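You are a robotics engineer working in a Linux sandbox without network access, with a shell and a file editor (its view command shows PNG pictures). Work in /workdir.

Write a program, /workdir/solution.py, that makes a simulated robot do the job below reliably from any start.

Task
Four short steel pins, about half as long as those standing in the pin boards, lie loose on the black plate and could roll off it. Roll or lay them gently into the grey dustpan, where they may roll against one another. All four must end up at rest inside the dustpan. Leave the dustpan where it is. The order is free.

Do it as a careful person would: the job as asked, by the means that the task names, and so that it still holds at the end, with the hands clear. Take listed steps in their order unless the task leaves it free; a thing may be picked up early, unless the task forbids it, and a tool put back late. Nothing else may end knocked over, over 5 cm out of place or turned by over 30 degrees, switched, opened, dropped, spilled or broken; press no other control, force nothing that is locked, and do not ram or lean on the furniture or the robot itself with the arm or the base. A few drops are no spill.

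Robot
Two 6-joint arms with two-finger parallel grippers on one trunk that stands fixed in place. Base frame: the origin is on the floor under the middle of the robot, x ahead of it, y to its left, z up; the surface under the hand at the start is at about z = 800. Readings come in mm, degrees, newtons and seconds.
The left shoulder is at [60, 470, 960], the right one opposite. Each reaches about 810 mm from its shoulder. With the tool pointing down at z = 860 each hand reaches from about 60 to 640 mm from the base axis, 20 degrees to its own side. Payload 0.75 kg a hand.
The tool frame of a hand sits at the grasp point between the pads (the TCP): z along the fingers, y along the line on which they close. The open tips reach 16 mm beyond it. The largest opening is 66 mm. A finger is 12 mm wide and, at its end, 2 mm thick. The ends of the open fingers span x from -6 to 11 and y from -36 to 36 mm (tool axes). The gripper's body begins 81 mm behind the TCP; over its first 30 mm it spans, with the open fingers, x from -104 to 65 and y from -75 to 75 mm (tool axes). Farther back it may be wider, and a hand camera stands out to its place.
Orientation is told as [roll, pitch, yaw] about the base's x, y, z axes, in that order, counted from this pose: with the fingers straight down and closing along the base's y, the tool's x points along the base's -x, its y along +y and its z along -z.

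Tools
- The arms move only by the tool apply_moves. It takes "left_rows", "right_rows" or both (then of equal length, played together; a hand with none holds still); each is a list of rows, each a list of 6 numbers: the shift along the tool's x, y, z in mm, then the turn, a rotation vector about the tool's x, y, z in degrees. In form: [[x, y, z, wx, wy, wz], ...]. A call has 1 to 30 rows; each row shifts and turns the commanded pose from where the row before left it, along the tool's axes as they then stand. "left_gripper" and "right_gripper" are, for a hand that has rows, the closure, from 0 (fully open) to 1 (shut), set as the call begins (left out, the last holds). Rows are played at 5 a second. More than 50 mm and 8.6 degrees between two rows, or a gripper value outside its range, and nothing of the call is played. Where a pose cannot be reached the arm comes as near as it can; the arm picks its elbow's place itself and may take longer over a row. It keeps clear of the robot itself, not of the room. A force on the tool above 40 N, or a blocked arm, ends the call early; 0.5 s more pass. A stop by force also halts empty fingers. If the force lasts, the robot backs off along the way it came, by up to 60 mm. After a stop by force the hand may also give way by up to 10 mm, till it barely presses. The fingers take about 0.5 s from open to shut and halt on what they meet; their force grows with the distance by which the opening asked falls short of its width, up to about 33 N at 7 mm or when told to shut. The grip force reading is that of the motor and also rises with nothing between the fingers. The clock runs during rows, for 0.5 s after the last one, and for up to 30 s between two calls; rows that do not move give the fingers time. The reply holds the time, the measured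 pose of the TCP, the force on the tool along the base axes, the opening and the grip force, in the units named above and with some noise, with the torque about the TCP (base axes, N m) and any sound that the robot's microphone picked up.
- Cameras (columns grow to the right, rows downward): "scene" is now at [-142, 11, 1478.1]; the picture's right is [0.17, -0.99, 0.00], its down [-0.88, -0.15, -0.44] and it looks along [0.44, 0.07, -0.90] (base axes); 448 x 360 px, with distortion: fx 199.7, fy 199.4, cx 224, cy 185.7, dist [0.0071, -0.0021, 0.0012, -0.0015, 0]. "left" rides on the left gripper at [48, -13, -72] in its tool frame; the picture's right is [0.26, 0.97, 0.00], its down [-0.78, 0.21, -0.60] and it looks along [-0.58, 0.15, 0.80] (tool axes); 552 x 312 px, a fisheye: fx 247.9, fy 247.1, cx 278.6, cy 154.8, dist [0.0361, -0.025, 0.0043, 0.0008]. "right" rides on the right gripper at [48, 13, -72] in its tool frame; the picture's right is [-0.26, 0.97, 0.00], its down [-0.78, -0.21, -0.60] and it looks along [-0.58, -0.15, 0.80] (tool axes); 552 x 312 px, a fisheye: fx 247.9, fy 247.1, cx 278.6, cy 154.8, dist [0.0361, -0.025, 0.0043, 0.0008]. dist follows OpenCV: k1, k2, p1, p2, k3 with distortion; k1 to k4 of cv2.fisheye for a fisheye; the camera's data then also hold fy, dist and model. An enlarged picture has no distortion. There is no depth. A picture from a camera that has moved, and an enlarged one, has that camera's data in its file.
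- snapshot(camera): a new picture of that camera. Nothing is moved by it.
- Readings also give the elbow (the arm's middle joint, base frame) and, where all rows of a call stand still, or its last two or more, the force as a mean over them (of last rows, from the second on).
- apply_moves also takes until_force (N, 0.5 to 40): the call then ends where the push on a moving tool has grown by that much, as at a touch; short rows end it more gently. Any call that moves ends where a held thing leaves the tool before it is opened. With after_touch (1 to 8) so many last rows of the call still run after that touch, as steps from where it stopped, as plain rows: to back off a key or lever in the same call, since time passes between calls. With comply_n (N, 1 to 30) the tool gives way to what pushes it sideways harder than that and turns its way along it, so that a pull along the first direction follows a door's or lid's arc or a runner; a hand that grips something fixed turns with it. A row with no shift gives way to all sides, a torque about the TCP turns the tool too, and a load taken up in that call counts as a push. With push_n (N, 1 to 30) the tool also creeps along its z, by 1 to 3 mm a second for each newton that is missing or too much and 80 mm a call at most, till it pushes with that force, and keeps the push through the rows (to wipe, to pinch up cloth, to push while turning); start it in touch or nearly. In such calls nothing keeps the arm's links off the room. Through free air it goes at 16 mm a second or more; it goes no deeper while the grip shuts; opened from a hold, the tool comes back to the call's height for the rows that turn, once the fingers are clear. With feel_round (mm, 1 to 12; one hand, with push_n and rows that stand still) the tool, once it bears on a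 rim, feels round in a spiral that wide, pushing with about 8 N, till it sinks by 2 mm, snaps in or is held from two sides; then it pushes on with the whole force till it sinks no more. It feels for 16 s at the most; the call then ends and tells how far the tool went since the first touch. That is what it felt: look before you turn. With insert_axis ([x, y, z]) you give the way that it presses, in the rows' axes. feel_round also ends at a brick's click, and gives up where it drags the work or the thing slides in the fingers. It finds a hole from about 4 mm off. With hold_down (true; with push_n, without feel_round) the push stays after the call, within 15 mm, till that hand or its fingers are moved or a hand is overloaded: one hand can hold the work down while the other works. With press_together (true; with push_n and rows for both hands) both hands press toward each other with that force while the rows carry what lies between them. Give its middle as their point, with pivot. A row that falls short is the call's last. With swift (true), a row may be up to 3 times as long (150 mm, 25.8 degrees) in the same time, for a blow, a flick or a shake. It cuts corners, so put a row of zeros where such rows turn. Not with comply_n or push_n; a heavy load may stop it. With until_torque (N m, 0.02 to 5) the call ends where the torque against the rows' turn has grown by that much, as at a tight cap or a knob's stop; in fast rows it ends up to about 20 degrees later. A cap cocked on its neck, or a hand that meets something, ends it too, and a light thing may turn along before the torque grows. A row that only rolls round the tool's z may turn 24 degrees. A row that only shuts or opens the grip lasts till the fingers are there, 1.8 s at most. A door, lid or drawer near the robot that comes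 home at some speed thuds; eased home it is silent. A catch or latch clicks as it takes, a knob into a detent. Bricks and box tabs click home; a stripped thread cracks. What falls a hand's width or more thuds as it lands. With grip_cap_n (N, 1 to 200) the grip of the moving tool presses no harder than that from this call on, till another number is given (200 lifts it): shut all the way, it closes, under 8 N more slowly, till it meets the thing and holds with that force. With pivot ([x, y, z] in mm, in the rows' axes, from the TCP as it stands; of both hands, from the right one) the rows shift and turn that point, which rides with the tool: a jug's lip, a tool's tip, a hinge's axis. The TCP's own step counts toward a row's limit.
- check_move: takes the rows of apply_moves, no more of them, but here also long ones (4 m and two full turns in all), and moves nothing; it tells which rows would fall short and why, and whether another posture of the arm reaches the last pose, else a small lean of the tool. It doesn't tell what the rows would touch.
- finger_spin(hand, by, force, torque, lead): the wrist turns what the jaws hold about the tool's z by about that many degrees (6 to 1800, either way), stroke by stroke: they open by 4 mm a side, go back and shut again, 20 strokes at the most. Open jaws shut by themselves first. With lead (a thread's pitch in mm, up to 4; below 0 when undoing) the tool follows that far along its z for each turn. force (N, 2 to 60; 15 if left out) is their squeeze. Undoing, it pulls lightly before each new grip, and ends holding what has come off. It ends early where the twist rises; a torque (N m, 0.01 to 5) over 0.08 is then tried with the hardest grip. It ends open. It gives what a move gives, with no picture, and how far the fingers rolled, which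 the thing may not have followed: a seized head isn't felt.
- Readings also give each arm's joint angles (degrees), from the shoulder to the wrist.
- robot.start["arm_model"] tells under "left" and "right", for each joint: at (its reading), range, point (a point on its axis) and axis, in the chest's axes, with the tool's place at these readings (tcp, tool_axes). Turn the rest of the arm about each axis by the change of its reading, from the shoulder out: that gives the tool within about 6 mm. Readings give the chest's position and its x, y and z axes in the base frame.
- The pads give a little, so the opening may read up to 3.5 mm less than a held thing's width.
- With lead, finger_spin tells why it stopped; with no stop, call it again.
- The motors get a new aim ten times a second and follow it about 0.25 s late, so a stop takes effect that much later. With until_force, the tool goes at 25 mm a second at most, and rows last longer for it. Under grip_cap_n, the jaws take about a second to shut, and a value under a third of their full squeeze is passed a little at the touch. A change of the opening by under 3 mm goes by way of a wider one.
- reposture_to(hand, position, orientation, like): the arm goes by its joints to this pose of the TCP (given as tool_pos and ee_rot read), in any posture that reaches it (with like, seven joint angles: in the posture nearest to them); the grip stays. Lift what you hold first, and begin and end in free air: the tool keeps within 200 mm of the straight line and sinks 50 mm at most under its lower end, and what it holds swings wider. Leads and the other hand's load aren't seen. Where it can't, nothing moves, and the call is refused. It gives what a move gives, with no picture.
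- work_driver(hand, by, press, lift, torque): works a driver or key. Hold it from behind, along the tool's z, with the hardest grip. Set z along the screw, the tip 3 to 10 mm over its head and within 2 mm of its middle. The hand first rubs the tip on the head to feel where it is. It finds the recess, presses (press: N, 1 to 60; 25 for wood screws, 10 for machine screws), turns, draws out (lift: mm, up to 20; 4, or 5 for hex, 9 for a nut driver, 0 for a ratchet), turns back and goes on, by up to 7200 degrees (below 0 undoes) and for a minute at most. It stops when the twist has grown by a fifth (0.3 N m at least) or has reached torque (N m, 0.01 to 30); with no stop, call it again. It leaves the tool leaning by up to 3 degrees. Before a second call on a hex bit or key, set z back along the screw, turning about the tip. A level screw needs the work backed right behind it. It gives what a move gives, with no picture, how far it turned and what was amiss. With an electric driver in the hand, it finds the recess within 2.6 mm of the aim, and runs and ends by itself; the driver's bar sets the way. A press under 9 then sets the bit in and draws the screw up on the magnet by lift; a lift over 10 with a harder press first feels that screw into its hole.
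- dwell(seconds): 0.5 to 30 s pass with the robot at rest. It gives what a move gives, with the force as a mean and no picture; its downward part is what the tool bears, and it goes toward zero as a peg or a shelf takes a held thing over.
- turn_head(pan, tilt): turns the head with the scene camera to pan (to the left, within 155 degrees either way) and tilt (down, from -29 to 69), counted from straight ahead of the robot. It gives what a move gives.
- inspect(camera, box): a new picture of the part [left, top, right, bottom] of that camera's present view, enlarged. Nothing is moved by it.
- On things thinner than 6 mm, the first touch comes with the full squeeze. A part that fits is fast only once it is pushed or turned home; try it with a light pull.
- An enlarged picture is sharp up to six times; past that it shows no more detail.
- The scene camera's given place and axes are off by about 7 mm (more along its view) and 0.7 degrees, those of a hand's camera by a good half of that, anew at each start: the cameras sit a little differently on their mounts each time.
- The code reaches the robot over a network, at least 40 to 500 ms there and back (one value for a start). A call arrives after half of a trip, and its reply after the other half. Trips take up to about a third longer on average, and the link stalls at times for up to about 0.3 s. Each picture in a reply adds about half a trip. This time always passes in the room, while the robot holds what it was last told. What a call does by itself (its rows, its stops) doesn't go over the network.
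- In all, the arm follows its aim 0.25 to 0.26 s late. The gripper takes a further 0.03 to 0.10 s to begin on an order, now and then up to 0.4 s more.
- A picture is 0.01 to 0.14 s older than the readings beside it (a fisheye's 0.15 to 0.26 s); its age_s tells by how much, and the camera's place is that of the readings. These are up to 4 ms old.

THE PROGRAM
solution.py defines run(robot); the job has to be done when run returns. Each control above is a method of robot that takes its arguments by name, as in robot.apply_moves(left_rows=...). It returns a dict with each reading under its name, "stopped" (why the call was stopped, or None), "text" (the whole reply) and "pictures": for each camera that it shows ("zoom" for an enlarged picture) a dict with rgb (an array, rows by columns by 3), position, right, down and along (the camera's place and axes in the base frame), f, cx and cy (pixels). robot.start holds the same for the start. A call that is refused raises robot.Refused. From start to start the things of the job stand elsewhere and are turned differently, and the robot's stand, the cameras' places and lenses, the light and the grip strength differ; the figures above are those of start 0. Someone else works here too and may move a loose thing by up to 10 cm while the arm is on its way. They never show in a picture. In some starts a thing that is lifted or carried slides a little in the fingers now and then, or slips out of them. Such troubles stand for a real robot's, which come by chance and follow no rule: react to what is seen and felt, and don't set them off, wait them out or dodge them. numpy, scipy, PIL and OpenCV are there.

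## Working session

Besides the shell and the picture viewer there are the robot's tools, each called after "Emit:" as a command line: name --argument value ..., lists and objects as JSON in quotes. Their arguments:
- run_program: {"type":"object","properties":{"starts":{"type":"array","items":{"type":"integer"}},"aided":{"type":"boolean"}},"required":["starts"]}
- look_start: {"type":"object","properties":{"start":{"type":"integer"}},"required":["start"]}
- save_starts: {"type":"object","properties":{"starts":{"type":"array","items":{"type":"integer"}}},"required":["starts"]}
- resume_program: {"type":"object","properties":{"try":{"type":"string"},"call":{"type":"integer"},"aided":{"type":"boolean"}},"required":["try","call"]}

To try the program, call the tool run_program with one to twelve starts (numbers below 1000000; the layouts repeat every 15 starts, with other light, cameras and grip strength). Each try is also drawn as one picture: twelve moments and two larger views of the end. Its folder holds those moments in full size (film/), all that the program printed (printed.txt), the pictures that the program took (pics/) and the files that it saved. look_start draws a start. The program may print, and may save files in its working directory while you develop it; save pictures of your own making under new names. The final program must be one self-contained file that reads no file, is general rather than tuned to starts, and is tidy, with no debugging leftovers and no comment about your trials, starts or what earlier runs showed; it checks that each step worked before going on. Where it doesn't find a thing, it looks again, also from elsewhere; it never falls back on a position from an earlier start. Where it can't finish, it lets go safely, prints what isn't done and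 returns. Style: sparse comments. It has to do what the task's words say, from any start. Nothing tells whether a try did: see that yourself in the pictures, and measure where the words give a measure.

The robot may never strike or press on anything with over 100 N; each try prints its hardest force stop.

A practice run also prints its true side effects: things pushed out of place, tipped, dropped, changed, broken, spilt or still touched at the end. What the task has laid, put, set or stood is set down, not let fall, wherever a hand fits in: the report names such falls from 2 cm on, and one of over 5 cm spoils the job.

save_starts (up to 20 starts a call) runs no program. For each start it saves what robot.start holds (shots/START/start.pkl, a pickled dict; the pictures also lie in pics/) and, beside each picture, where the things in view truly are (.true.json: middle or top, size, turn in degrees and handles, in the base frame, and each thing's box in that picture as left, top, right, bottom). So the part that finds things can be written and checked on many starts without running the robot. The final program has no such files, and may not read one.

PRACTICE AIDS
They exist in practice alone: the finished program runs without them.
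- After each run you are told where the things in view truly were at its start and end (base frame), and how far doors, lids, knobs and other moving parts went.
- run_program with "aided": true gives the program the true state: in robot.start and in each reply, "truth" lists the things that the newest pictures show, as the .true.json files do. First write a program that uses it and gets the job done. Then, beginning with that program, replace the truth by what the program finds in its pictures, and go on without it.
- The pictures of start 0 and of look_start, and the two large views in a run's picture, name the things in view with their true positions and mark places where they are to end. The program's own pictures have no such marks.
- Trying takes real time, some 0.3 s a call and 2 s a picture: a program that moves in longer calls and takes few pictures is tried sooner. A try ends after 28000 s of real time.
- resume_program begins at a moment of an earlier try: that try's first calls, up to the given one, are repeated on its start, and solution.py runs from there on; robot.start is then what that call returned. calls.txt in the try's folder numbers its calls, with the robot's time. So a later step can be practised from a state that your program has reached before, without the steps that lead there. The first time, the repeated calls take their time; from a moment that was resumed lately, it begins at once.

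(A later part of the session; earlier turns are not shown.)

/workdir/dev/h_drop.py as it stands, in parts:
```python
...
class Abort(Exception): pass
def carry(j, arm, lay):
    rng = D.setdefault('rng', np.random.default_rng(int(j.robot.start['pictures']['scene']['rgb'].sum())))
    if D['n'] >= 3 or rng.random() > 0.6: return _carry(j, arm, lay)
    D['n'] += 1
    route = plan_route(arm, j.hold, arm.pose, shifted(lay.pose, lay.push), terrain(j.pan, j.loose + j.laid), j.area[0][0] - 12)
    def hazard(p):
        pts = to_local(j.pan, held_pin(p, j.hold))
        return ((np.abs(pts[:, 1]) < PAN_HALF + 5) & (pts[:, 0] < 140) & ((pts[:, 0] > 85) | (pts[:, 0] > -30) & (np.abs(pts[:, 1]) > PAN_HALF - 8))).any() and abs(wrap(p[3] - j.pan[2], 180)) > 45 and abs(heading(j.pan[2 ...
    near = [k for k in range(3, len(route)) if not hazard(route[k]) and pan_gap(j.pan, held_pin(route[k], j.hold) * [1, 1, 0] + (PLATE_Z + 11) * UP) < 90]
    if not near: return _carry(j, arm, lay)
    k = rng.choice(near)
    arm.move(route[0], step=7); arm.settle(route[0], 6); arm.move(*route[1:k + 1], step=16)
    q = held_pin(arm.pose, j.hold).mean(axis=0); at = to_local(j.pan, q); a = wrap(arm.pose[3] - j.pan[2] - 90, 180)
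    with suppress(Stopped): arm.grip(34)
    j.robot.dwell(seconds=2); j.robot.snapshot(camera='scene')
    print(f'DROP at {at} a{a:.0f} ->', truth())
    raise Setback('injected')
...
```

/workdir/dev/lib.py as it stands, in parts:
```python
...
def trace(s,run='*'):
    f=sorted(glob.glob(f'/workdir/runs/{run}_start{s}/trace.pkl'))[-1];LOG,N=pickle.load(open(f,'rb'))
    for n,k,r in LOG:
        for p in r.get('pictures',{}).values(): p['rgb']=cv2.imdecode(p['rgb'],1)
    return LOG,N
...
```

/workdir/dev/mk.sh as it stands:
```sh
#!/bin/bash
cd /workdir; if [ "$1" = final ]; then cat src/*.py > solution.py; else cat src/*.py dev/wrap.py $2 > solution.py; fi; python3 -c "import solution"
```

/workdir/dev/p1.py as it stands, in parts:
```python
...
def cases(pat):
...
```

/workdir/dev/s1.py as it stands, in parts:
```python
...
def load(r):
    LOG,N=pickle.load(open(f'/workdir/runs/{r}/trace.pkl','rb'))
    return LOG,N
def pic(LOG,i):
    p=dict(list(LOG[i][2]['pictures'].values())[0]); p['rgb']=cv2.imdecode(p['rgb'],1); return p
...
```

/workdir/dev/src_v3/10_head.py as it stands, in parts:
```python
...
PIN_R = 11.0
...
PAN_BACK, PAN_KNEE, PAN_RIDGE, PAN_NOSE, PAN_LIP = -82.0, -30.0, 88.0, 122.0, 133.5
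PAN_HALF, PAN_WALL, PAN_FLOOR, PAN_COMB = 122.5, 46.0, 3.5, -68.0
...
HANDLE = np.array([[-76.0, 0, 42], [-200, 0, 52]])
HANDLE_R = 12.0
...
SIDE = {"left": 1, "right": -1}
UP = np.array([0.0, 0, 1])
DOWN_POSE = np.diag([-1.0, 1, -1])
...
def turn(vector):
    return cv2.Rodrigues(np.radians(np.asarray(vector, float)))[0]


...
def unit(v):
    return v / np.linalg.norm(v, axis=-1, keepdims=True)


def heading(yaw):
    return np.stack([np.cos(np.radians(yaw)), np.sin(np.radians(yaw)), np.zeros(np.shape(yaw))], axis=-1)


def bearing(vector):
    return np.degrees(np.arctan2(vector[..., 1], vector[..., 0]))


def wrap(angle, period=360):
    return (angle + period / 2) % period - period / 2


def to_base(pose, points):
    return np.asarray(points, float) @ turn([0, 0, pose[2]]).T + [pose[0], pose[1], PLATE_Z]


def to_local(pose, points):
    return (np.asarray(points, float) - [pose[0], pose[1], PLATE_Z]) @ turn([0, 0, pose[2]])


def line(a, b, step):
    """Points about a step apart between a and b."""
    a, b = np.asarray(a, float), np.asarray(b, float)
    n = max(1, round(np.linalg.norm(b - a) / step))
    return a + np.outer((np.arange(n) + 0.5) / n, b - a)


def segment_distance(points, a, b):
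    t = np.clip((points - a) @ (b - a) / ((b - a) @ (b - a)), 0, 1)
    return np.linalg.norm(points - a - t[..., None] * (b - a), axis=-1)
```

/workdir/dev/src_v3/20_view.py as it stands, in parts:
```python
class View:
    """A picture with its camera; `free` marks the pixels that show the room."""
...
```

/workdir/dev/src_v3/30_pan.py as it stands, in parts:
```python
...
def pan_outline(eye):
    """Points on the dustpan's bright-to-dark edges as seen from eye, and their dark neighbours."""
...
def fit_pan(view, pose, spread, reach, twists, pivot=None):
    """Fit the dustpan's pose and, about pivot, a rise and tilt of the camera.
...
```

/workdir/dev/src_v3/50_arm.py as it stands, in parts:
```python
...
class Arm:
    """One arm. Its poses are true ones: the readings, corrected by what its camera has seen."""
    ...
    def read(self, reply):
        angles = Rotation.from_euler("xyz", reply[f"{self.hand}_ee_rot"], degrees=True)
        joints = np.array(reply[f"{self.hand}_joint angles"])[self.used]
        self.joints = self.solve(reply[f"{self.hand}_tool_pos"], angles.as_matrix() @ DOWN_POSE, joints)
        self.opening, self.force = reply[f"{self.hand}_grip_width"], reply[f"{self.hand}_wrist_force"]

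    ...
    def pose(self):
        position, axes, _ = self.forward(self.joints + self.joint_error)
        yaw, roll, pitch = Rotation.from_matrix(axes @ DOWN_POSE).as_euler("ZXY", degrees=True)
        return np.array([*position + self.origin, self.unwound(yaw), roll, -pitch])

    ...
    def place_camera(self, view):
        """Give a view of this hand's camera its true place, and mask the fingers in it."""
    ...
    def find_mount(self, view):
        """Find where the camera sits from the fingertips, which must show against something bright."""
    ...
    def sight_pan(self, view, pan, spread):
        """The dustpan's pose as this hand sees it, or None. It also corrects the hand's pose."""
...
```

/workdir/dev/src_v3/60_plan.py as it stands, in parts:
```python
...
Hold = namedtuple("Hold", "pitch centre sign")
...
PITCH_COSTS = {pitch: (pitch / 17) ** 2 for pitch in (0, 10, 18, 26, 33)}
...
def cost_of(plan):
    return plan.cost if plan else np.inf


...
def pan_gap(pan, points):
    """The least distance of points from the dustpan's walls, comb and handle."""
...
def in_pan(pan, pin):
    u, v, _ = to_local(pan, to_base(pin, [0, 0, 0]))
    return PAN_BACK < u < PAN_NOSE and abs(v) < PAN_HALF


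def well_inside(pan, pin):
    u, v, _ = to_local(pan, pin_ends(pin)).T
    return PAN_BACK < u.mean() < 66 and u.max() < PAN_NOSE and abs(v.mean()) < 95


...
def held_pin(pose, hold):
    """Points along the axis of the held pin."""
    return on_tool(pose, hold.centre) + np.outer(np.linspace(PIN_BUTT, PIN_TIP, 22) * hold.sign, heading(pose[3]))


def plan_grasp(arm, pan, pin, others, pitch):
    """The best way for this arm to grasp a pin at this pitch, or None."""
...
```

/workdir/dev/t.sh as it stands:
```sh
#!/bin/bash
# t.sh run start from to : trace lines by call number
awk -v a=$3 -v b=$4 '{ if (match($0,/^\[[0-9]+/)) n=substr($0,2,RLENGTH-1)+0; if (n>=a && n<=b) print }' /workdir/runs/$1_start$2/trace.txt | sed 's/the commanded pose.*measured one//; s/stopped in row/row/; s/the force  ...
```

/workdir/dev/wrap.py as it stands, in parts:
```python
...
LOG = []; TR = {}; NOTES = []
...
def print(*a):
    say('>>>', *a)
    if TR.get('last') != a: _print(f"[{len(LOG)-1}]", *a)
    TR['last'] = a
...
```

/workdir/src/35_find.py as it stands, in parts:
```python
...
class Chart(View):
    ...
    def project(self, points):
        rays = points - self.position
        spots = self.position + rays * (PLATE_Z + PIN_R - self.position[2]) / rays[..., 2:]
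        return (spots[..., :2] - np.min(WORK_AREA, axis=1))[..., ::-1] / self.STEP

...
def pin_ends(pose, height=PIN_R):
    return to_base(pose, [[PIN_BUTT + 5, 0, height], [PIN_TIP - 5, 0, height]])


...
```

```bash
cd /workdir; cat dev/c4.py | head -20; cat > dev/r3.py <<'EOF'
exec(open('/workdir/dev/s1.py').read().split("if __name__")[0])
import glob,collections
rng=np.random.default_rng(0); cases=[]
for f in sorted(glob.glob('/workdir/runs/01[4568]*/trace.pkl')):
    r=f.split('/')[3]; LOG,N=load(r); L=int(r.split('start')[1])%15
    pan=[n for n in N if n['kind']=='survey'][-1]['pan']
    for i,n in enumerate(N):
        if n['kind']=='picked':
            hold=Hold(*n['hold']); c=n['call']; hand=[m for m in N[:i] if m['kind']=='grip'][-1]['hand']
            e=[m for m in N[i:] if m['kind'] in('carried','stop','grip')][0]
            if e['kind']!='carried': continue
            rep=LOG[c][2]; P=np.array(rep[hand+'_tool_pos']); R=Rotation.from_euler('xyz',rep[hand+'_ee_rot'],degrees=True).as_matrix()@DOWN_POSE
            calls=[j for j in range(c+1,e['call']+1) if LOG[j][0]=='apply_moves']
            t0=LOG[calls[0]][2]['time']-0.5-0.2*len(LOG[calls[0]][1][hand+'_rows'])
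            for j in calls:
                rows=LOG[j][1][hand+'_rows']
                for k,row in enumerate(rows):
                    t=LOG[j][2]['time']-0.5-0.2*(len(rows)-k)-t0+0.3
                    d=R@np.array(row[:3]); P=P+d; R=R@turn(row[3:])
                    com=P+R@hold.centre; ax=R@np.array([np.cos(np.radians(hold.pitch)),0,np.sin(np.radians(hold.pitch))]); ax=unit(ax*[1,1,0])
                    if t<6.6: cases.append((L,pan,np.r_[com[:2],bearing(-ax*hold.sign)],d,com[2]))
def gap(pan,pin):
    l=to_local(pan,line(*pin_ends(pin),5)); u,v,z=l[:,0],np.abs(l[:,1]),l[:,2]
    top=np.interp(u,[PAN_KNEE,PAN_NOSE],[PAN_WALL,3])
    side=[np.maximum(PAN_BACK-u,u-PAN_LIP),np.abs(v-PAN_HALF+1.5)-1.5,z-top]; back=[np.abs(u-PAN_BACK-1.5)-1.5,v-PAN_HALF,z-46]
    return np.linalg.norm(np.maximum([side,back],0),axis=1).min()-PIN_R
def handle(pan,pin):
    l=to_local(pan,line(*pin_ends(pin),5)); l[:,2]=47; return segment_distance(l,*HANDLE).min()<HANDLE_R+PIN_R-4
out=[]
for L,pan,pin,d,z in cases:
    kind='lean' if gap(pan,pin)<-3 else 'handle' if handle(pan,pin) else None
    if not kind:
        n=heading(pin[2]+90); s=(d@n)/16*rng.uniform(10,45)
        for q in range(int(abs(s))):
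            nx=pin+np.r_[np.sign(s)*n[:2],0]
            if gap(pan,nx)<min(0,gap(pan,pin)): break
            pin=nx
        kind='in' if in_pan(pan,pin) else 'near' if gap(pan,pin)<35 or pan_gap(pan,line(*pin_ends(pin),5)+[0,0,36])<45 else 'free'
    out.append((L,pan,pin,kind,z))
print(collections.Counter(o[3] for o in out)); print(collections.Counter((o[0]) for o in out if o[3]=='lean'))
pickle.dump(out,open('/workdir/dev/dropcases.pkl','wb'))
EOF
python3 dev/r3.py
cat > dev/r4.py <<'EOF'
exec(open('/workdir/dev/s1.py').read().split("if __name__")[0])
from multiprocessing import Pool
out=pickle.load(open('/workdir/dev/dropcases.pkl','rb'))
start=pickle.load(open('/workdir/shots/0/start.pkl','rb'))
arms=[Arm(SimpleNamespace(start=start),h) for h in SIDE]
def f(o):
    L,pan,pin,kind,z=o
    g=[g for a in arms for p in PITCH_COSTS for g in [plan_grasp(a,pan,pin,[],p)] if g]
    return min(g,key=cost_of,default=None)
sel=[o for o in out if o[3]==sys.argv[1] and not well_inside(o[1],o[2])][::int(sys.argv[2])]
G=Pool(4).map(f,sel)
print(len(sel),'none',sum(g is None for g in G),'cost>60',sum(cost_of(g)>60 for g in G))
for o,g in zip(sel,G):
    if cost_of(g)>60: print(o[0],np.r_[to_local(o[1],to_base(o[2],[0,0,0]))[:2],wrap(o[2][2]-o[1][2],180)],o[2],g and (round(g.cost),g.pose[4],g.opening))
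EOF
nproc; time python3 dev/r4.py near 4
```

```text
exec(open('dev/lib.py').read())
class Fake: pass
LAY=pickle.load(open('dev/layouts.pkl','rb'));ims=[]
def P(p): return (int((620-p[1])*0.5),int((780-p[0])*0.5))
for s in [int(a) for a in sys.argv[1:]] or range(15):
    st,pan,T=LAY[s];rb=Fake();rb.start=st;arms=[Arm(rb,h) for h in SIDE];loose=list(T);laid=[];t0=time.time();x0=T[0][0]
    area=((x0+5,x0+131),(min(p[1] for p in T),max(p[1] for p in T)))
    print(s,pan);im=np.zeros((300,620,3),np.uint8)
    for f,_ in PAN_FACES[3:]: cv2.polylines(im,[np.array([P(p) for p in to_base(pan,f)])],True,(200,200,200))
    cv2.line(im,*[P(p) for p in to_base(pan,HANDLE)],(200,200,200),6);cv2.line(im,P([x0-85,620]),P([x0-85,-620]),(90,90,90))
    for k in range(8):
        if not loose: break
        t=plan_task(arms,pan,loose,laid,area,[])
        if not t: print('   none');break
        loose=[p for p in loose if p is not t.pin];a=t.arm;g=t.grasp;pose=shifted(g.pose,3*UP);hold=hold_at(pose,t.pin,PIN_R)
        l=plan_set_down(a,hold,pan,loose+laid,area,[t.taker]) if t.relay else plan_lay(a,hold,pan,laid)
        if not l: print('   no spot');break
        r=plan_route(a,hold,pose,shifted(l.pose,l.push),terrain(pan,loose+laid),x0-7)
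        bot=np.array([held_pin(p,hold)[0,2]-PIN_R-PLATE_Z for p in r]);d=np.r_[0,np.linalg.norm(np.diff(r[:,:2],axis=0),axis=1)]
        mid=to_local(pan,held_pin(l.pose,hold).mean(axis=0))
Counter({'free': 1636, 'near': 850, 'lean': 162, 'in': 142, 'handle': 4})
Counter({2: 37, 5: 22, 1: 19, 3: 15, 0: 14, 11: 14, 10: 11, 6: 10, 13: 6, 9: 5, 12: 5, 14: 4})
2
213 none 1 cost>60 1
2 [-92.7  99.2  83.7] [454.5 -14.1  84.2] None
real	0m5.299s
user	0m9.586s
sys	0m0.087s
```

```bash
cd /workdir; python3 - <<'EOF'
s=open('dev/h_drop.py').read()
i=s.index("    def hazard(p)"); j=s.index("    if not near")
s=s[:i]+'''    def lean(p):
        l=to_local(j.pan,held_pin(p,j.hold)); u,v,z=l[:,0],np.abs(l[:,1]),l[:,2]*0+11
        top=np.interp(u,[PAN_KNEE,PAN_NOSE],[PAN_WALL,3])
        side=[np.maximum(PAN_BACK-u,u-PAN_LIP),np.abs(v-PAN_HALF+1.5)-1.5,z-top]; back=[np.abs(u-PAN_BACK-1.5)-1.5,v-PAN_HALF,z-46]
        return np.linalg.norm(np.maximum([side,back],0),axis=1).min()<5
    near = [k for k in range(3, min(len(route), 26)) if lean(route[k])]
'''+s[j:]
s=s.replace("rng.random() > 0.6","rng.random() > 0.9")
open('dev/h_lean.py','w').write(s)
EOF
dev/mk.sh dev dev/h_lean.py
```

```text
(no output)
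```

Emit:
run_program --starts '[135,136,137,138,140,145,146]' --aided true

```text
start 135: the program ran to its end; ended at 648 s after 346 calls; force stops 0; side effects: none; picture: runs/020_start135/film.png
truly, at the start (base frame, mm): short locating pin middle [306.0, 250.0, 811.0], turned -90.0 degrees; dustpan top [473.0, -88.0, 805.0], turned -5.0 degrees; short locating pin middle [305.0, -250.0, 811.0], turned -90.0 degrees; short locating pin middle [306.0, 330.0, 811.0], turned -90.0 degrees; short locating pin middle [305.0, -330.0, 811.0], turned -90.0 degrees; dustpan middle [435.0, -85.0, 832.0], turned -5.0 degrees; locating pin middle [693.0, -197.0, 1010.0], turned -90.0 degrees; marker pen middle [550.0, -420.0, 809.0], turned -90.0 degrees
truly, at the end (base frame, mm): short locating pin middle [432.0, -73.0, 814.0], turned 172.0 degrees; dustpan top [473.0, -88.0, 805.0], turned -5.0 degrees; short locating pin middle [480.0, -115.0, 815.0], turned -5.0 degrees; short locating pin middle [705.0, -144.0, 811.0], turned 152.0 degrees; marker pen middle [550.0, -420.0, 809.0], turned -90.0 degrees
truly, parts that move: long blank flange turns from -100 (shut) to 100 (open) degrees: 0 at the start, 0 to 0 on the way, 0 at the end; long blank flange turns from -100 (shut) to 100 (open) degrees: -0 at the start, -0 to -0 on the way, -0 at the end; long blank flange turns from -100 (shut) to 100 (open) degrees: -0 at the start, -0 to -0 on the way, -0 at the end
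[38] DROP at [ 68.4 125.1  57.2] a16 -> pan[473. -88.  -5.] (661,81,11 a-58) (305,-250,11) (306,330,11) (305,-330,11)
[38] Looking again: injected.
[61] DROP at [41.6 78.7 59.7] a1 -> pan[473. -88.  -5.] (661,81,11 a-58) (305,-250,11) (697,-140,11 a234) (305,-330,11)
[61] Looking again: injected.
[83] DROP at [  91.5 -119.8   48. ] a-15 -> pan[473. -88.  -5.] (661,81,11 a-58) (644,-232,11 a75) (705,-144,11 a242) (305,-330,11)
[83] Looking again: injected.
[233] Looking again: the pin is no longer where it was.
[288] Looking again: a pin is not in sight.
[315] Looking again: the pin is no longer where it was.
[346] ABORT
[346] END pan[473. -88.  -5.] in(-42,11,14 a-3) in(9,-26,15) (705,-144,11 a242) in(-69,3,14) maxF 29

start 136: the program ran to its end; ended at 285 s after 183 calls; force stops 0; side effects: short pin on the floor; picture: runs/020_start136/film.png
truly, at the start (base frame, mm): short locating pin middle [356.0, 300.0, 811.0], turned -90.0 degrees; dustpan top [420.0, -5.0, 805.0], turned 167.0 degrees; short locating pin middle [355.0, -200.0, 811.0], turned -90.0 degrees; short locating pin middle [356.0, 380.0, 811.0], turned -90.0 degrees; short locating pin middle [355.0, -280.0, 811.0], turned -90.0 degrees; dustpan middle [457.0, -13.0, 832.0], turned 167.0 degrees; locating pin middle [743.0, -147.0, 1010.0], turned -90.0 degrees; marker pen middle [600.0, -370.0, 809.0], turned -90.0 degrees
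truly, at the end (base frame, mm): short locating pin middle [439.0, -6.0, 814.0], turned 167.0 degrees; dustpan top [421.0, -5.0, 805.0], turned 167.0 degrees; short locating pin middle [398.0, 2.0, 815.0], turned -14.0 degrees; short locating pin middle [490.0, -8.0, 814.0], turned -13.0 degrees
[11] Looking again: the dustpan is no longer where it was.
[46] DROP at [ 33.  122.8  78.5] a84 -> pan[420.  -5. 167.] (356,300,11) (143,-276,-789 a-24) (356,380,11) (355,-280,11)
[46] Looking again: injected.
[67] DROP at [43.3 99.3 64.8] a-68 -> pan[420.  -5. 167.] (356,300,11) (143,-276,-789 a-24) (356,380,11) in(63,5,17 a-69 t88)
[67] Looking again: injected.
[147] Looking again: the pin is no longer where it was.
[183] All four pins lie in the dustpan.
[183] END pan[421.  -5. 167.] in(-18,-3,14) in(24,-2,15 a-1) in(-68,-13,14) maxF 28

start 137: the program ran to its end; ended at 795 s after 474 calls; force stops 0; side effects: none; picture: runs/020_start137/film.png
truly, at the start (base frame, mm): short locating pin middle [356.0, 200.0, 811.0], turned -90.0 degrees; dustpan top [551.0, -114.0, 805.0], turned 1.0 degrees; short locating pin middle [356.0, -300.0, 811.0], turned -90.0 degrees; short locating pin middle [356.0, 280.0, 811.0], turned -90.0 degrees; short locating pin middle [356.0, -380.0, 811.0], turned -90.0 degrees; dustpan middle [513.0, -115.0, 832.0], turned 1.0 degrees
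truly, at the end (base frame, mm): short locating pin middle [500.0, -112.0, 814.0], turned 0.0 degrees; dustpan top [551.0, -115.0, 805.0], turned 1.0 degrees; short locating pin middle [684.0, -82.0, 815.0], turned -105.0 degrees; short locating pin middle [547.0, -111.0, 814.0], turned 1.0 degrees; short locating pin middle [772.0, -227.0, 810.0], turned 13.0 degrees
truly, parts that move: long blank flange turns from -100 (shut) to 100 (open) degrees: 0 at the start, 0 to 0 on the way, 0 at the end; long blank flange turns from -100 (shut) to 100 (open) degrees: -0 at the start, -0 to -0 on the way, -0 at the end
[35] DROP at [  92.  -119.    57.8] a61 -> pan[ 551. -115.    1.] (356,200,11) in(134,31,15 a74 t86) (356,280,11) (356,-380,11)
[35] Looking again: injected.
[58] DROP at [  84.9 -117.9   48.5] a-3 -> pan[ 551. -115.    1.] (356,200,11) in(134,31,15 a74 t86) (356,280,11) (772,-227,10 a103)
[58] Looking again: injected.
[78] Looking again: stopped in row 8 (left hand): the held thing left the tool; the commanded pose is now the measured one.
[160] Looking again: stopped in row 15 (left hand): the held thing left the tool; the commanded pose is now the measured one.
[248] Looking again: the pin is no longer where it was.
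[464] Looking again: a pin is not in sight.
[474] Not done: 2 of the four pins did not get into the dustpan.
[474] END pan[ 551. -115.    1.] in(-51,4,14 a-1) in(134,31,15 a74 t86) in(-4,4,14) (772,-227,10 a103) maxF 34

start 138: the program ran to its end; ended at 505 s after 267 calls; force stops 0; side effects: none; picture: runs/020_start138/film.png
truly, at the start (base frame, mm): short locating pin middle [406.0, 250.0, 811.0], turned -90.0 degrees; dustpan top [575.0, -26.0, 805.0], turned -82.0 degrees; short locating pin middle [405.0, -250.0, 811.0], turned -90.0 degrees; short locating pin middle [406.0, 330.0, 811.0], turned -90.0 degrees; short locating pin middle [405.0, -330.0, 811.0], turned -90.0 degrees; dustpan middle [570.0, 11.0, 832.0], turned -82.0 degrees
truly, at the end (base frame, mm): short locating pin middle [585.0, -77.0, 815.0], turned -81.0 degrees; dustpan top [575.0, -26.0, 805.0], turned -82.0 degrees; short locating pin middle [549.0, 38.0, 814.0], turned -81.0 degrees; short locating pin middle [580.0, -30.0, 815.0], turned -84.0 degrees; short locating pin middle [554.0, 0.0, 814.0], turned 99.0 degrees
truly, parts that move: long blank flange turns from -100 (shut) to 100 (open) degrees: 0 at the start, 0 to 0 on the way, 0 at the end; long blank flange turns from -100 (shut) to 100 (open) degrees: -0 at the start, -0 to -0 on the way, -0 at the end
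[135] DROP at [ -38.1 -160.8   77.1] a0 -> pan[575. -26. -82.] (406,-13,42 a17 t112) in(9,-14,15) (406,330,11) in(43,-16,15 a1)
[135] Looking again: injected.
[141] Looking again: the pin is no longer where it was.
[267] All four pins lie in the dustpan.
[267] END pan[575. -26. -82.] in(52,3,15 a1) in(-67,-17,14 a1) in(5,4,15 a-2) in(-29,-17,14 a1) maxF 27

start 140: the program ran to its end; ended at 94 s after 71 calls; force stops 0; side effects: short locating pin was let fall 5 cm into its place; picture: runs/020_start140/film.png
truly, at the start (base frame, mm): short locating pin middle [406.0, 300.0, 811.0], turned -90.0 degrees; dustpan top [469.0, 3.0, 805.0], turned -144.0 degrees; short locating pin middle [406.0, -200.0, 811.0], turned -90.0 degrees; short locating pin middle [406.0, 380.0, 811.0], turned -90.0 degrees; short locating pin middle [406.0, -280.0, 811.0], turned -90.0 degrees; dustpan middle [500.0, 25.0, 832.0], turned -144.0 degrees
truly, at the end (base frame, mm): short locating pin middle [473.0, 7.0, 835.0], turned 140.0 degrees; dustpan top [469.0, 3.0, 805.0], turned -144.0 degrees; short locating pin middle [406.0, -200.0, 811.0], turned -90.0 degrees; short locating pin middle [406.0, 380.0, 811.0], turned -90.0 degrees; short locating pin middle [406.0, -280.0, 811.0], turned -90.0 degrees
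[38] DROP at [ -18.1 -140.8   79.2] a78 -> pan[ 469.    3. -144.] (401,153,11 a212) (406,-200,11) (406,380,11) (406,-280,11)
[38] Looking again: injected.
[61] DROP at [   2.8 -104.1   79.8] a79 -> pan[ 469.    3. -144.] in(-6,-1,35 a-76 t104) (406,-200,11) (406,380,11) (406,-280,11)
[61] Looking again: injected.
[65] Looking again: no pin can be grasped.
[71] ABORT
[71] END pan[ 469.    3. -144.] in(-6,-1,35 a-76 t104) (406,-200,11) (406,380,11) (406,-280,11) maxF 20

start 145: the program ran to its end; ended at 1320 s after 763 calls; force stops 0; side effects: marker was pushed out of place; short locating pin was let fall 5 cm into its place; picture: runs/020_start145/film.png
truly, at the start (base frame, mm): short locating pin middle [406.0, 250.0, 811.0], turned -90.0 degrees; dustpan top [533.0, -38.0, 805.0], turned -105.0 degrees; short locating pin middle [406.0, -250.0, 811.0], turned -90.0 degrees; short locating pin middle [406.0, 330.0, 811.0], turned -90.0 degrees; short locating pin middle [406.0, -330.0, 811.0], turned -90.0 degrees; dustpan middle [543.0, -1.0, 832.0], turned -105.0 degrees
truly, at the end (base frame, mm): short locating pin middle [504.0, 10.0, 834.0], turned -131.0 degrees; dustpan top [533.0, -38.0, 805.0], turned -105.0 degrees; short locating pin middle [539.0, -24.0, 815.0], turned -106.0 degrees; short locating pin middle [501.0, 34.0, 836.0], turned 47.0 degrees; short locating pin middle [530.0, -56.0, 815.0], turned -106.0 degrees
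truly, parts that move: long blank flange turns from -100 (shut) to 100 (open) degrees: -0 at the start, -0 to -0 on the way, -0 at the end; long blank flange turns from -100 (shut) to 100 (open) degrees: 0 at the start, 0 to 0 on the way, 0 at the end; long blank flange turns from -100 (shut) to 100 (open) degrees: -0 at the start, -0 to -0 on the way, -0 at the end
[39] DROP at [-70.2 -77.8  85.8] a-17 -> pan[ 533.  -37. -105.] in(-52,-58,37 a-36 t70) (406,-250,11) (406,330,11) (406,-330,11)
[39] Looking again: injected.
[62] DROP at [-51.6 -76.1  75.1] a-10 -> pan[ 533.  -37. -105.] in(-39,-41,35 a-26 t72) (406,-250,11) in(-61,-53,36 a-29 t71) (406,-330,11)
[62] Looking again: injected.
[171] Looking again: the fingers did not close on the pin.
[242] Looking again: the pin is no longer where it was.
[277] Looking again: the fingers did not close on the pin.
[311] Looking again: the pin is no longer where it was.
[347] Looking again: the fingers did not close on the pin.
[419] Looking again: the pin is no longer where it was.
[492] Looking again: the fingers did not close on the pin.
[675] Looking again: the pin is no longer where it was.
[747] Looking again: the fingers did not close on the pin.
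[763] Not done: 1 of the four pins did not get into the dustpan.
[763] END pan[ 533.  -38. -105.] in(-39,-40,34 a-26 t72) in(-15,2,15 a-1) in(-61,-50,36 a-28 t71) in(18,2,15 a-1) maxF 25

start 146: the program ran to its end; ended at 208 s after 133 calls; force stops 0; side effects: short pin was dropped, not set down; short pin was dropped, not set down; short locating pin was let fall 5 cm into its place; short locating pin was let fall 5 cm into its place; picture: runs/020_start146/film.png
truly, at the start (base frame, mm): short locating pin middle [406.0, 250.0, 811.0], turned -90.0 degrees; dustpan top [555.0, 3.0, 805.0], turned -95.0 degrees; short locating pin middle [405.0, -250.0, 811.0], turned -90.0 degrees; short locating pin middle [406.0, 330.0, 811.0], turned -90.0 degrees; short locating pin middle [405.0, -330.0, 811.0], turned -90.0 degrees; dustpan middle [558.0, 41.0, 832.0], turned -95.0 degrees
truly, at the end (base frame, mm): short locating pin middle [528.0, 53.0, 814.0], turned -109.0 degrees; dustpan top [553.0, 3.0, 805.0], turned -94.0 degrees; short locating pin middle [539.0, -21.0, 815.0], turned -96.0 degrees; short locating pin middle [536.0, 19.0, 815.0], turned -112.0 degrees; short locating pin middle [538.0, -45.0, 815.0], turned -96.0 degrees
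[40] DROP at [-41.1 -41.1  74.1] a-16 -> pan[554.   3. -94.] in(-46,-30,14 a-17) (405,-250,11) (406,330,11) (405,-330,11)
[40] Looking again: injected.
[65] DROP at [-21.2 -37.4  73.5] a-8 -> pan[553.   3. -94.] in(-48,-28,14 a-15) (405,-250,11) in(-3,-22,15 a-23) (405,-330,11)
[65] Looking again: injected.
[133] All four pins lie in the dustpan.
[133] END pan[553.   3. -94.] in(-48,-28,14 a-15) in(25,-12,15 a-2) in(-15,-18,15 a-18) in(49,-12,15 a-2) maxF 28
```

```bash
cd /workdir; dev/t.sh 020 136 0 24 200 | grep -vE "^ +truth" | head -30; grep -E "SURVEY|SEARCH|TASK|truth" runs/020_start136/trace.txt | tail -9 | sed 's/  */ /g' | cut -c1-200;  grep -E "SEARCH" runs/020_start1{45,37,35}/trace.txt | sed 's/  */ /g' | cut -c11-150 | awk '{k=$1 $4 $5; if(!(k in s)){s[k]=1;print}}' | head -30
```

```text
[1 3s] move l [ 190. 430. 1060. 0. 0. 0.] err [-0.3 -0.3 -1. 0. -0.4 -0.2] F11 Fz6 w66.0 
[2 6s] move r [ 190. -430. 1060. 0. 0. 0.] err [-2.1 -2.8 -1.2 0. 0.6 -0. ] F12 Fz7 w66.1 
[7 7s] SURVEY [398.4 2.6 166.9] loose [ 327.5 -193.6 0.5] [ 327.5 -273.6 0.8] [327.5 390. 0. ] [326.5 309.2 0. ] laid 
[8 13s] move l [299.3 139.5 980. -54.1 0. 15. ] err [-2.6 0.9 -1.4 -0. 0.6 -0.3] F14 Fz-3 w29.1 
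[9 13s] sight [403.6 19.2 166.9] exp [398.4 2.6 166.9] jerr [ 3.6 1. -1.8 -9.5 3.1 6.3]
[10 16s] move l [ 419.7 34.4 901.6 -103.1 12. 10. ] err [-0.1 -1.3 -2.7 -0.1 -0. -0.1] F22 Fz-1 w29.1 
[11 16s] sight [423.4 46.6 166.9] exp [403.6 19.2 166.9] jerr [ 2.1 0.4 -2.8 -3.9 5.3 -0.8]
[11 16s] >>> Looking again: the dustpan is no longer where it was.
[12 21s] move l [ 190. 430. 1060. 0. 0. 0.] err [-0.9 -2.2 2.4 -0.3 -1.3 0.4] F11 Fz6 w29.1 
[15 21s] SURVEY [398.4 2.6 166.9] loose [ 327.5 -193.6 0.5] [327.5 390. 0. ] [ 327.5 -273.2 0.2] [326.5 309.2 0. ] laid 
[16 26s] move l [299.3 139.6 980. -54.1 0. 15. ] err [-0.5 -0.1 -2.3 -0.4 0.6 -0.9] F14 Fz-2 w29.1 
[17 26s] sight [411. -5.5 166.9] exp [398.4 2.6 166.9] jerr [ 0.1 1.3 -4. 1.5 7.5 -1.9]
[18 30s] move l [ 425.2 23.1 902.1 -103.1 12. 18. ] err [-0.1 -0.8 -3. 0.2 -0.1 -0.2] F19 Fz1 w29.1 
[19 30s] sight [410.2 -13.8 166.9] exp [411. -5.5 166.9] jerr [ 0.3 0.8 -1.3 1.5 2.8 -2.6]
[20 34s] move l [ 190. 430. 1060. 0. 0. 0.] err [-0.5 -0.1 -0.1 -0.3 -1. 0.6] F7 Fz-1 w29.1 
[21 37s] move r [ 300. -134.8 980. 54.4 0. 15. ] err [-7.9 7.7 -4.8 0.1 -0.2 -0.7] F15 Fz-3 w28.9 
[22 37s] sight [413.4 2.5 166.9] exp [398.4 2.6 166.9] jerr [-0.2 1.6 -2.1 0.8 3.5 -2.8]
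[23 40s] move r [422.3 -31. 900.7 76.9 -6. 18. ] err [-0.2 -1. 0.3 0.3 -0.3 0. ] F20 Fz-0 w28.9 
[24 40s] sight [418.2 1.3 166.9] exp [413.4 2.5 166.9] jerr [ 0. 1.3 -1.9 -0.1 3.3 -2.1]
[111 176s] TASK left [342.5 300.4 -0.2] cost35 [343.2 300.4 817.6 -0.2 0. 18. ] 44.0
[143 226s] SURVEY [414.2 -6.4 166.9] loose [342.5 381.4 0. ] laid [-65. -8. 0.] [-17. -8. 0.] [-34. -8. 0.] 
 truth pan[420. -5. 167.] in(-19,-3,14) (356,380,11) in(-69,-13,14)
[143 226s] TASK left [342.5 381.4 0. ] cost42 [344.2 381.4 817.1 0. 0. 10. ] 44.0
[152 237s] SURVEY [414.2 -6.4 166.9] loose [379.5 416. -2. ] laid [-65. -8. 0.] [-17. -8. 0.] [-34. -8. 0.] 
 truth pan[420. -5. 167.] in(-19,-3,14) (143,-276,-789 a-24) (393,414,11 a178) in(-69,-13,14)
[152 237s] TASK left [379.5 416. -2. ] cost45 [381.2 415.9 817.1 -2. 0. 10. ] 44.0
[183 284s] SURVEY [414.3 -6.4 166.9] loose laid [-66. -8. 0.] [23. -8. 0.] [-17. -8. 0.] [-34. -8. 0.] 
 truth pan[421. -5. 167.] in(-18,-3,14) in(24,-2,15 a-1) in(-68,-13,14)
tart145/trace.txt:[157 257s] SEARCH [ 648.4 -440.6 270.8]
tart145/trace.txt:[194 320s] SEARCH [ 644.9 -438.1 270. ]
tart145/trace.txt:[230 384s] SEARCH [ 640.4 -437.6 268.5]
tart145/trace.txt:[263 443s] SEARCH [ 640. -437.7 268. ]
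tart145/trace.txt:[298 504s] SEARCH [ 636.9 -439.2 266. ]
tart145/trace.txt:[333 565s] SEARCH [ 638. -439.2 268. ]
tart145/trace.txt:[369 627s] SEARCH [ 634.4 -437.8 268. ]
tart145/trace.txt:[406 693s] SEARCH [ 632.9 -436.6 267.8]
tart145/trace.txt:[442 756s] SEARCH [ 632.3 -436.6 267.5]
tart145/trace.txt:[477 816s] SEARCH [ 632.7 -436.6 267.8]
tart145/trace.txt:[514 880s] SEARCH [ 628.3 -435.8 265.8]
tart145/trace.txt:[549 943s] SEARCH [ 631.8 -435.6 269. ]
tart145/trace.txt:[587 1008s] SEARCH [ 625.5 -434.7 265.2]
tart145/trace.txt:[625 1075s] SEARCH [ 628.1 -436. 265.5]
tart145/trace.txt:[662 1140s] SEARCH [ 631.9 -434. 267.2]
tart145/trace.txt:[698 1205s] SEARCH [ 631.4 -433.8 266.2]
tart145/trace.txt:[732 1267s] SEARCH [ 634.6 -434.1 269.2]
tart137/trace.txt:[246 384s] SEARCH [ 608. -243.3 206.5]
tart137/trace.txt:[265 417s] SEARCH [ 607.8 -243.8 206. ]
tart137/trace.txt:[282 449s] SEARCH [ 606.9 -244.3 205.8]
tart137/trace.txt:[299 480s] SEARCH [ 607.4 -242.4 206.2]
tart137/trace.txt:[316 512s] SEARCH [ 608. -243.3 206.5]
tart137/trace.txt:[333 544s] SEARCH [ 608. -243.3 206.5]
tart137/trace.txt:[350 575s] SEARCH [ 608. -243.2 206.5]
tart137/trace.txt:[366 606s] SEARCH [ 605.3 -244.9 205.5]
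tart137/trace.txt:[384 639s] SEARCH [ 607.8 -243.8 206. ]
tart137/trace.txt:[402 671s] SEARCH [ 597.4 -248.6 25.8]
tart137/trace.txt:[419 703s] SEARCH [ 606. -242.9 206.8]
tart137/trace.txt:[436 735s] SEARCH [ 606.9 -244.2 205.8]
tart137/trace.txt:[464 782s] SEARCH
```

```bash
cd /workdir; cat > dev/k1.py <<'EOF'
exec(open('/workdir/dev/s1.py').read().split("if __name__")[0])
import glob
class Replay:
    def __init__(s,LOG): s.LOG=LOG; s.start=dict(LOG[0][2]); s.start['pictures']={k:dict(p,rgb=cv2.imdecode(p['rgb'],1)) for k,p in s.start['pictures'].items()}
def draw(im,view,pan,x=None,pivot=None,col=(0,255,0)):
    x=np.r_[pan,0,0,0] if x is None else x; pivot=view.position if pivot is None else pivot
    eye=to_local(x, turn([x[4], x[5], 0]) @ (view.position - pivot) + pivot + x[3] * UP)
    pts,_=pan_outline(eye)
    for u in view.project((to_base(x, pts) - pivot - x[3] * UP) @ turn([x[4], x[5], 0]) + pivot):
        if np.abs(u).max()<3000: cv2.circle(im,(int(round(u[0])),int(round(u[1]))),1,col,-1)
def calib_calls(LOG,N): return [(n['call'],n['hand']) for n in N if n['kind']=='sight']
if __name__=='__main__':
    LOG,N=load(sys.argv[1]); rb=Replay(LOG); arms={h:Arm(rb,h) for h in SIDE}; ims=[]
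    head=[n for n in N if n['kind']=='survey'][0]['pan']; pan=head
    for i,(c,h) in enumerate(calib_calls(LOG,N)[:6]):
        a=arms[h]; a.read(LOG[c-1][2]); p=pic(LOG,c); v=View(p); far=a.pose[2]>950
        if far: ok=a.find_mount(v); pan=head
        a.place_camera(v); sp=np.array((15,15,5,6,4,4) if far else (12,12,2,5,1.5,1.5)); piv=a.pose[:3]
        x,share,count=fit_pan(v,pan,sp,45,(-5,0,5),piv)
        im=np.ascontiguousarray(p['rgb'][...,::-1]); draw(im,v,pan,col=(0,0,255)); draw(im,v,pan,x,piv); ims.append(im)
        r=a.sight_pan(v,pan,sp); print(c,h,a.mount_error,x,round(share,2),count,r); pan=pan if r is None else r
    cv2.imwrite('/tmp/k1.png',np.vstack([np.hstack(ims[i:i+2]) for i in range(0,len(ims)-1,2)]))
EOF
python3 dev/k1.py 020_start136
```

```text
9 left [ 3.1  1.9 -2.9] [400.   17.3 166.9   1.6   6.2  -5. ] 0.57 117 [403.6  19.2 166.9]
11 left [ 3.1  1.9 -2.9] [425.3  47.6 171.2  12.8  -2.7   2.1] 0.57 46 [423.4  46.6 166.9]
17 left [ 3.1  1.9 -2.8] [407.1 -10.  164.4  -1.   -1.4   5. ] 0.91 135 [411.1  -5.5 166.9]
19 left [ 3.1  1.9 -2.8] [408.2 -11.7 167.1  -5.2  -1.7  -2.2] 0.88 74 [410.2 -13.9 166.9]
22 right [ 1.3  1.4 -8.4] [419.8  -1.6 164.7  -2.2  -2.5   1.9] 0.93 129 [413.3   2.6 166.9]
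24 right [ 1.3  1.4 -8.4] [417.7   1.4 167.    1.9  -0.2  -0.7] 0.99 80 [418.2   1.3 166.9]
```

View /tmp/k1.png

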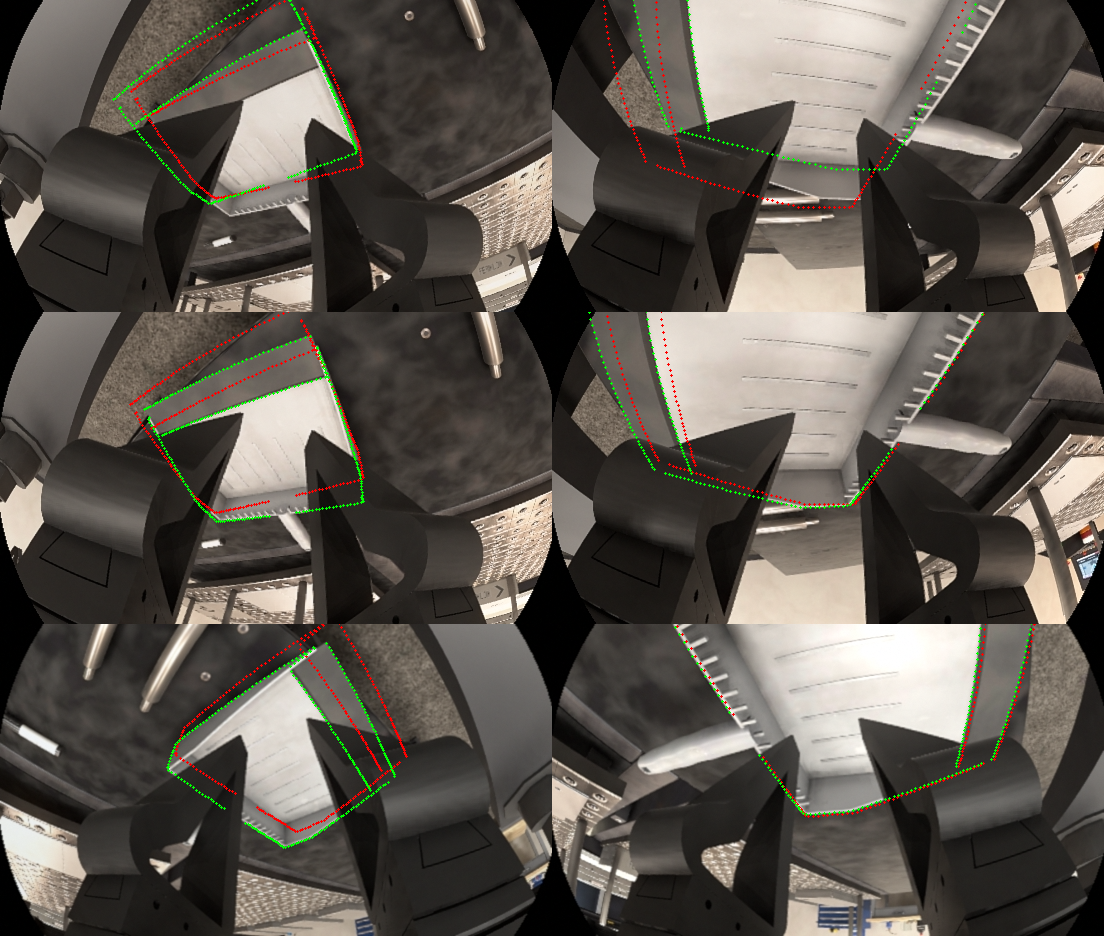

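```bash
cd /workdir; cat > dev/k2.py <<'EOF'
exec(open('/workdir/dev/k1.py').read().split("if __name__=='__main__':\n    LOG,N=load(sys.argv[1]); rb")[0])
from multiprocessing import Pool
def collect(r):
    LOG,N=load(r); rb=Replay(LOG); arms={h:Arm(rb,h) for h in SIDE}; out=[]
    head=[n for n in N if n['kind']=='survey'][0]['pan']; pan=head
    P=[t for t in [n for n in N if n['kind']=='survey'][0]['truth'] if t['name']=='dustpan' and 'top' in t][0]; true=np.array([*P['top'][:2],P['yaw']])
    for i,(c,h) in enumerate(calib_calls(LOG,N)[:4]):
        a=arms[h]; a.read(LOG[c-1][2]); p=pic(LOG,c); v=View(p); far=a.pose[2]>950
        if far: ok=a.find_mount(v); pan=head
        a.place_camera(v); sp=np.array((15,15,5,6,4,4) if far else (12,12,2,5,1.5,1.5)); piv=a.pose[:3]
        x,share,count=fit_pan(v,pan,sp,45,(-5,0,5),piv)
        out.append(dict(r=r,c=c,h=h,far=far,view=v,pan=pan.copy(),piv=piv,x=x,share=share,count=count,true=true,head=head,rgb=p['rgb']))
        q=a.sight_pan(v,pan,sp); pan=pan if q is None else q; out[-1]['got']=q
    return out
if __name__=='__main__':
    runs=[f.split('/')[3] for f in sorted(glob.glob('/workdir/runs/0[12]*/trace.pkl')) if f.split('/')[3][:3] in('014','015','016','018','019','020')]
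    C=sum(Pool(2).map(collect,runs),[]); pickle.dump(C,open('/tmp/calib.pkl','wb'))
    for far in (1,0):
        S=[c for c in C if c['far']==far]; print('far' if far else 'close',len(S),'share',np.percentile([c['share'] for c in S],[0,2,5,10,25,50])*100,'count',np.percentile([c['count'] for c in S],[0,5,50]))
        E=np.array([(c['got']-c['true'])[:2] for c in S if c['got'] is not None]); print(' err',np.percentile(np.linalg.norm(E,axis=1),[50,90,98,100]),'tilt',np.abs([c['x'][3:] for c in S]).std(axis=0))
        for c in S:
            if c['share']<0.78: print('  ',c['r'],c['c'],c['h'],round(c['share'],2),c['count'],c['x'][3:],None if c['got'] is None else (c['got']-c['true'])[:2])
    print('head err',np.percentile([np.linalg.norm((c['head']-c['true'])[:2]) for c in C],[50,90,100]))
EOF
time python3 dev/k2.py
```

```text
far 74 share [57.1 61.  87.4 89.9 93.2 95.3] count [103.  119.7 141.5]
 err [ 3.6  8.2 23.2 29.2] tilt [1.4 1.4 1.3]
   016_start13 9 left 0.64 103 [ 4.8 -2.1  2.6] [5.7 3.4]
   019_start121 9 left 0.59 111 [ 1.3  5.1 -4.6] [-20.   19.1]
   020_start136 9 left 0.57 117 [ 1.6  6.2 -5. ] [-16.4  24.2]
close 68 share [43.1 59.6 80.3 89.6 94.2 98.8] count [46.  64.3 97. ]
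 err [ 4.4  8.5 12.5 51.7] tilt [2.8 0.7 0.6]
   014_start4 16 right 0.43 50 [19.8  4.9 -1.8] None
   019_start121 11 left 0.64 51 [ 1.5 -2.9  3.4] [-2.4  5.7]
   020_start136 11 left 0.57 46 [12.8 -2.7  2.1] [ 3.4 51.6]
head err [ 9.6 15.3 22.9]
real	0m9.842s
user	0m15.802s
sys	0m1.352s
```

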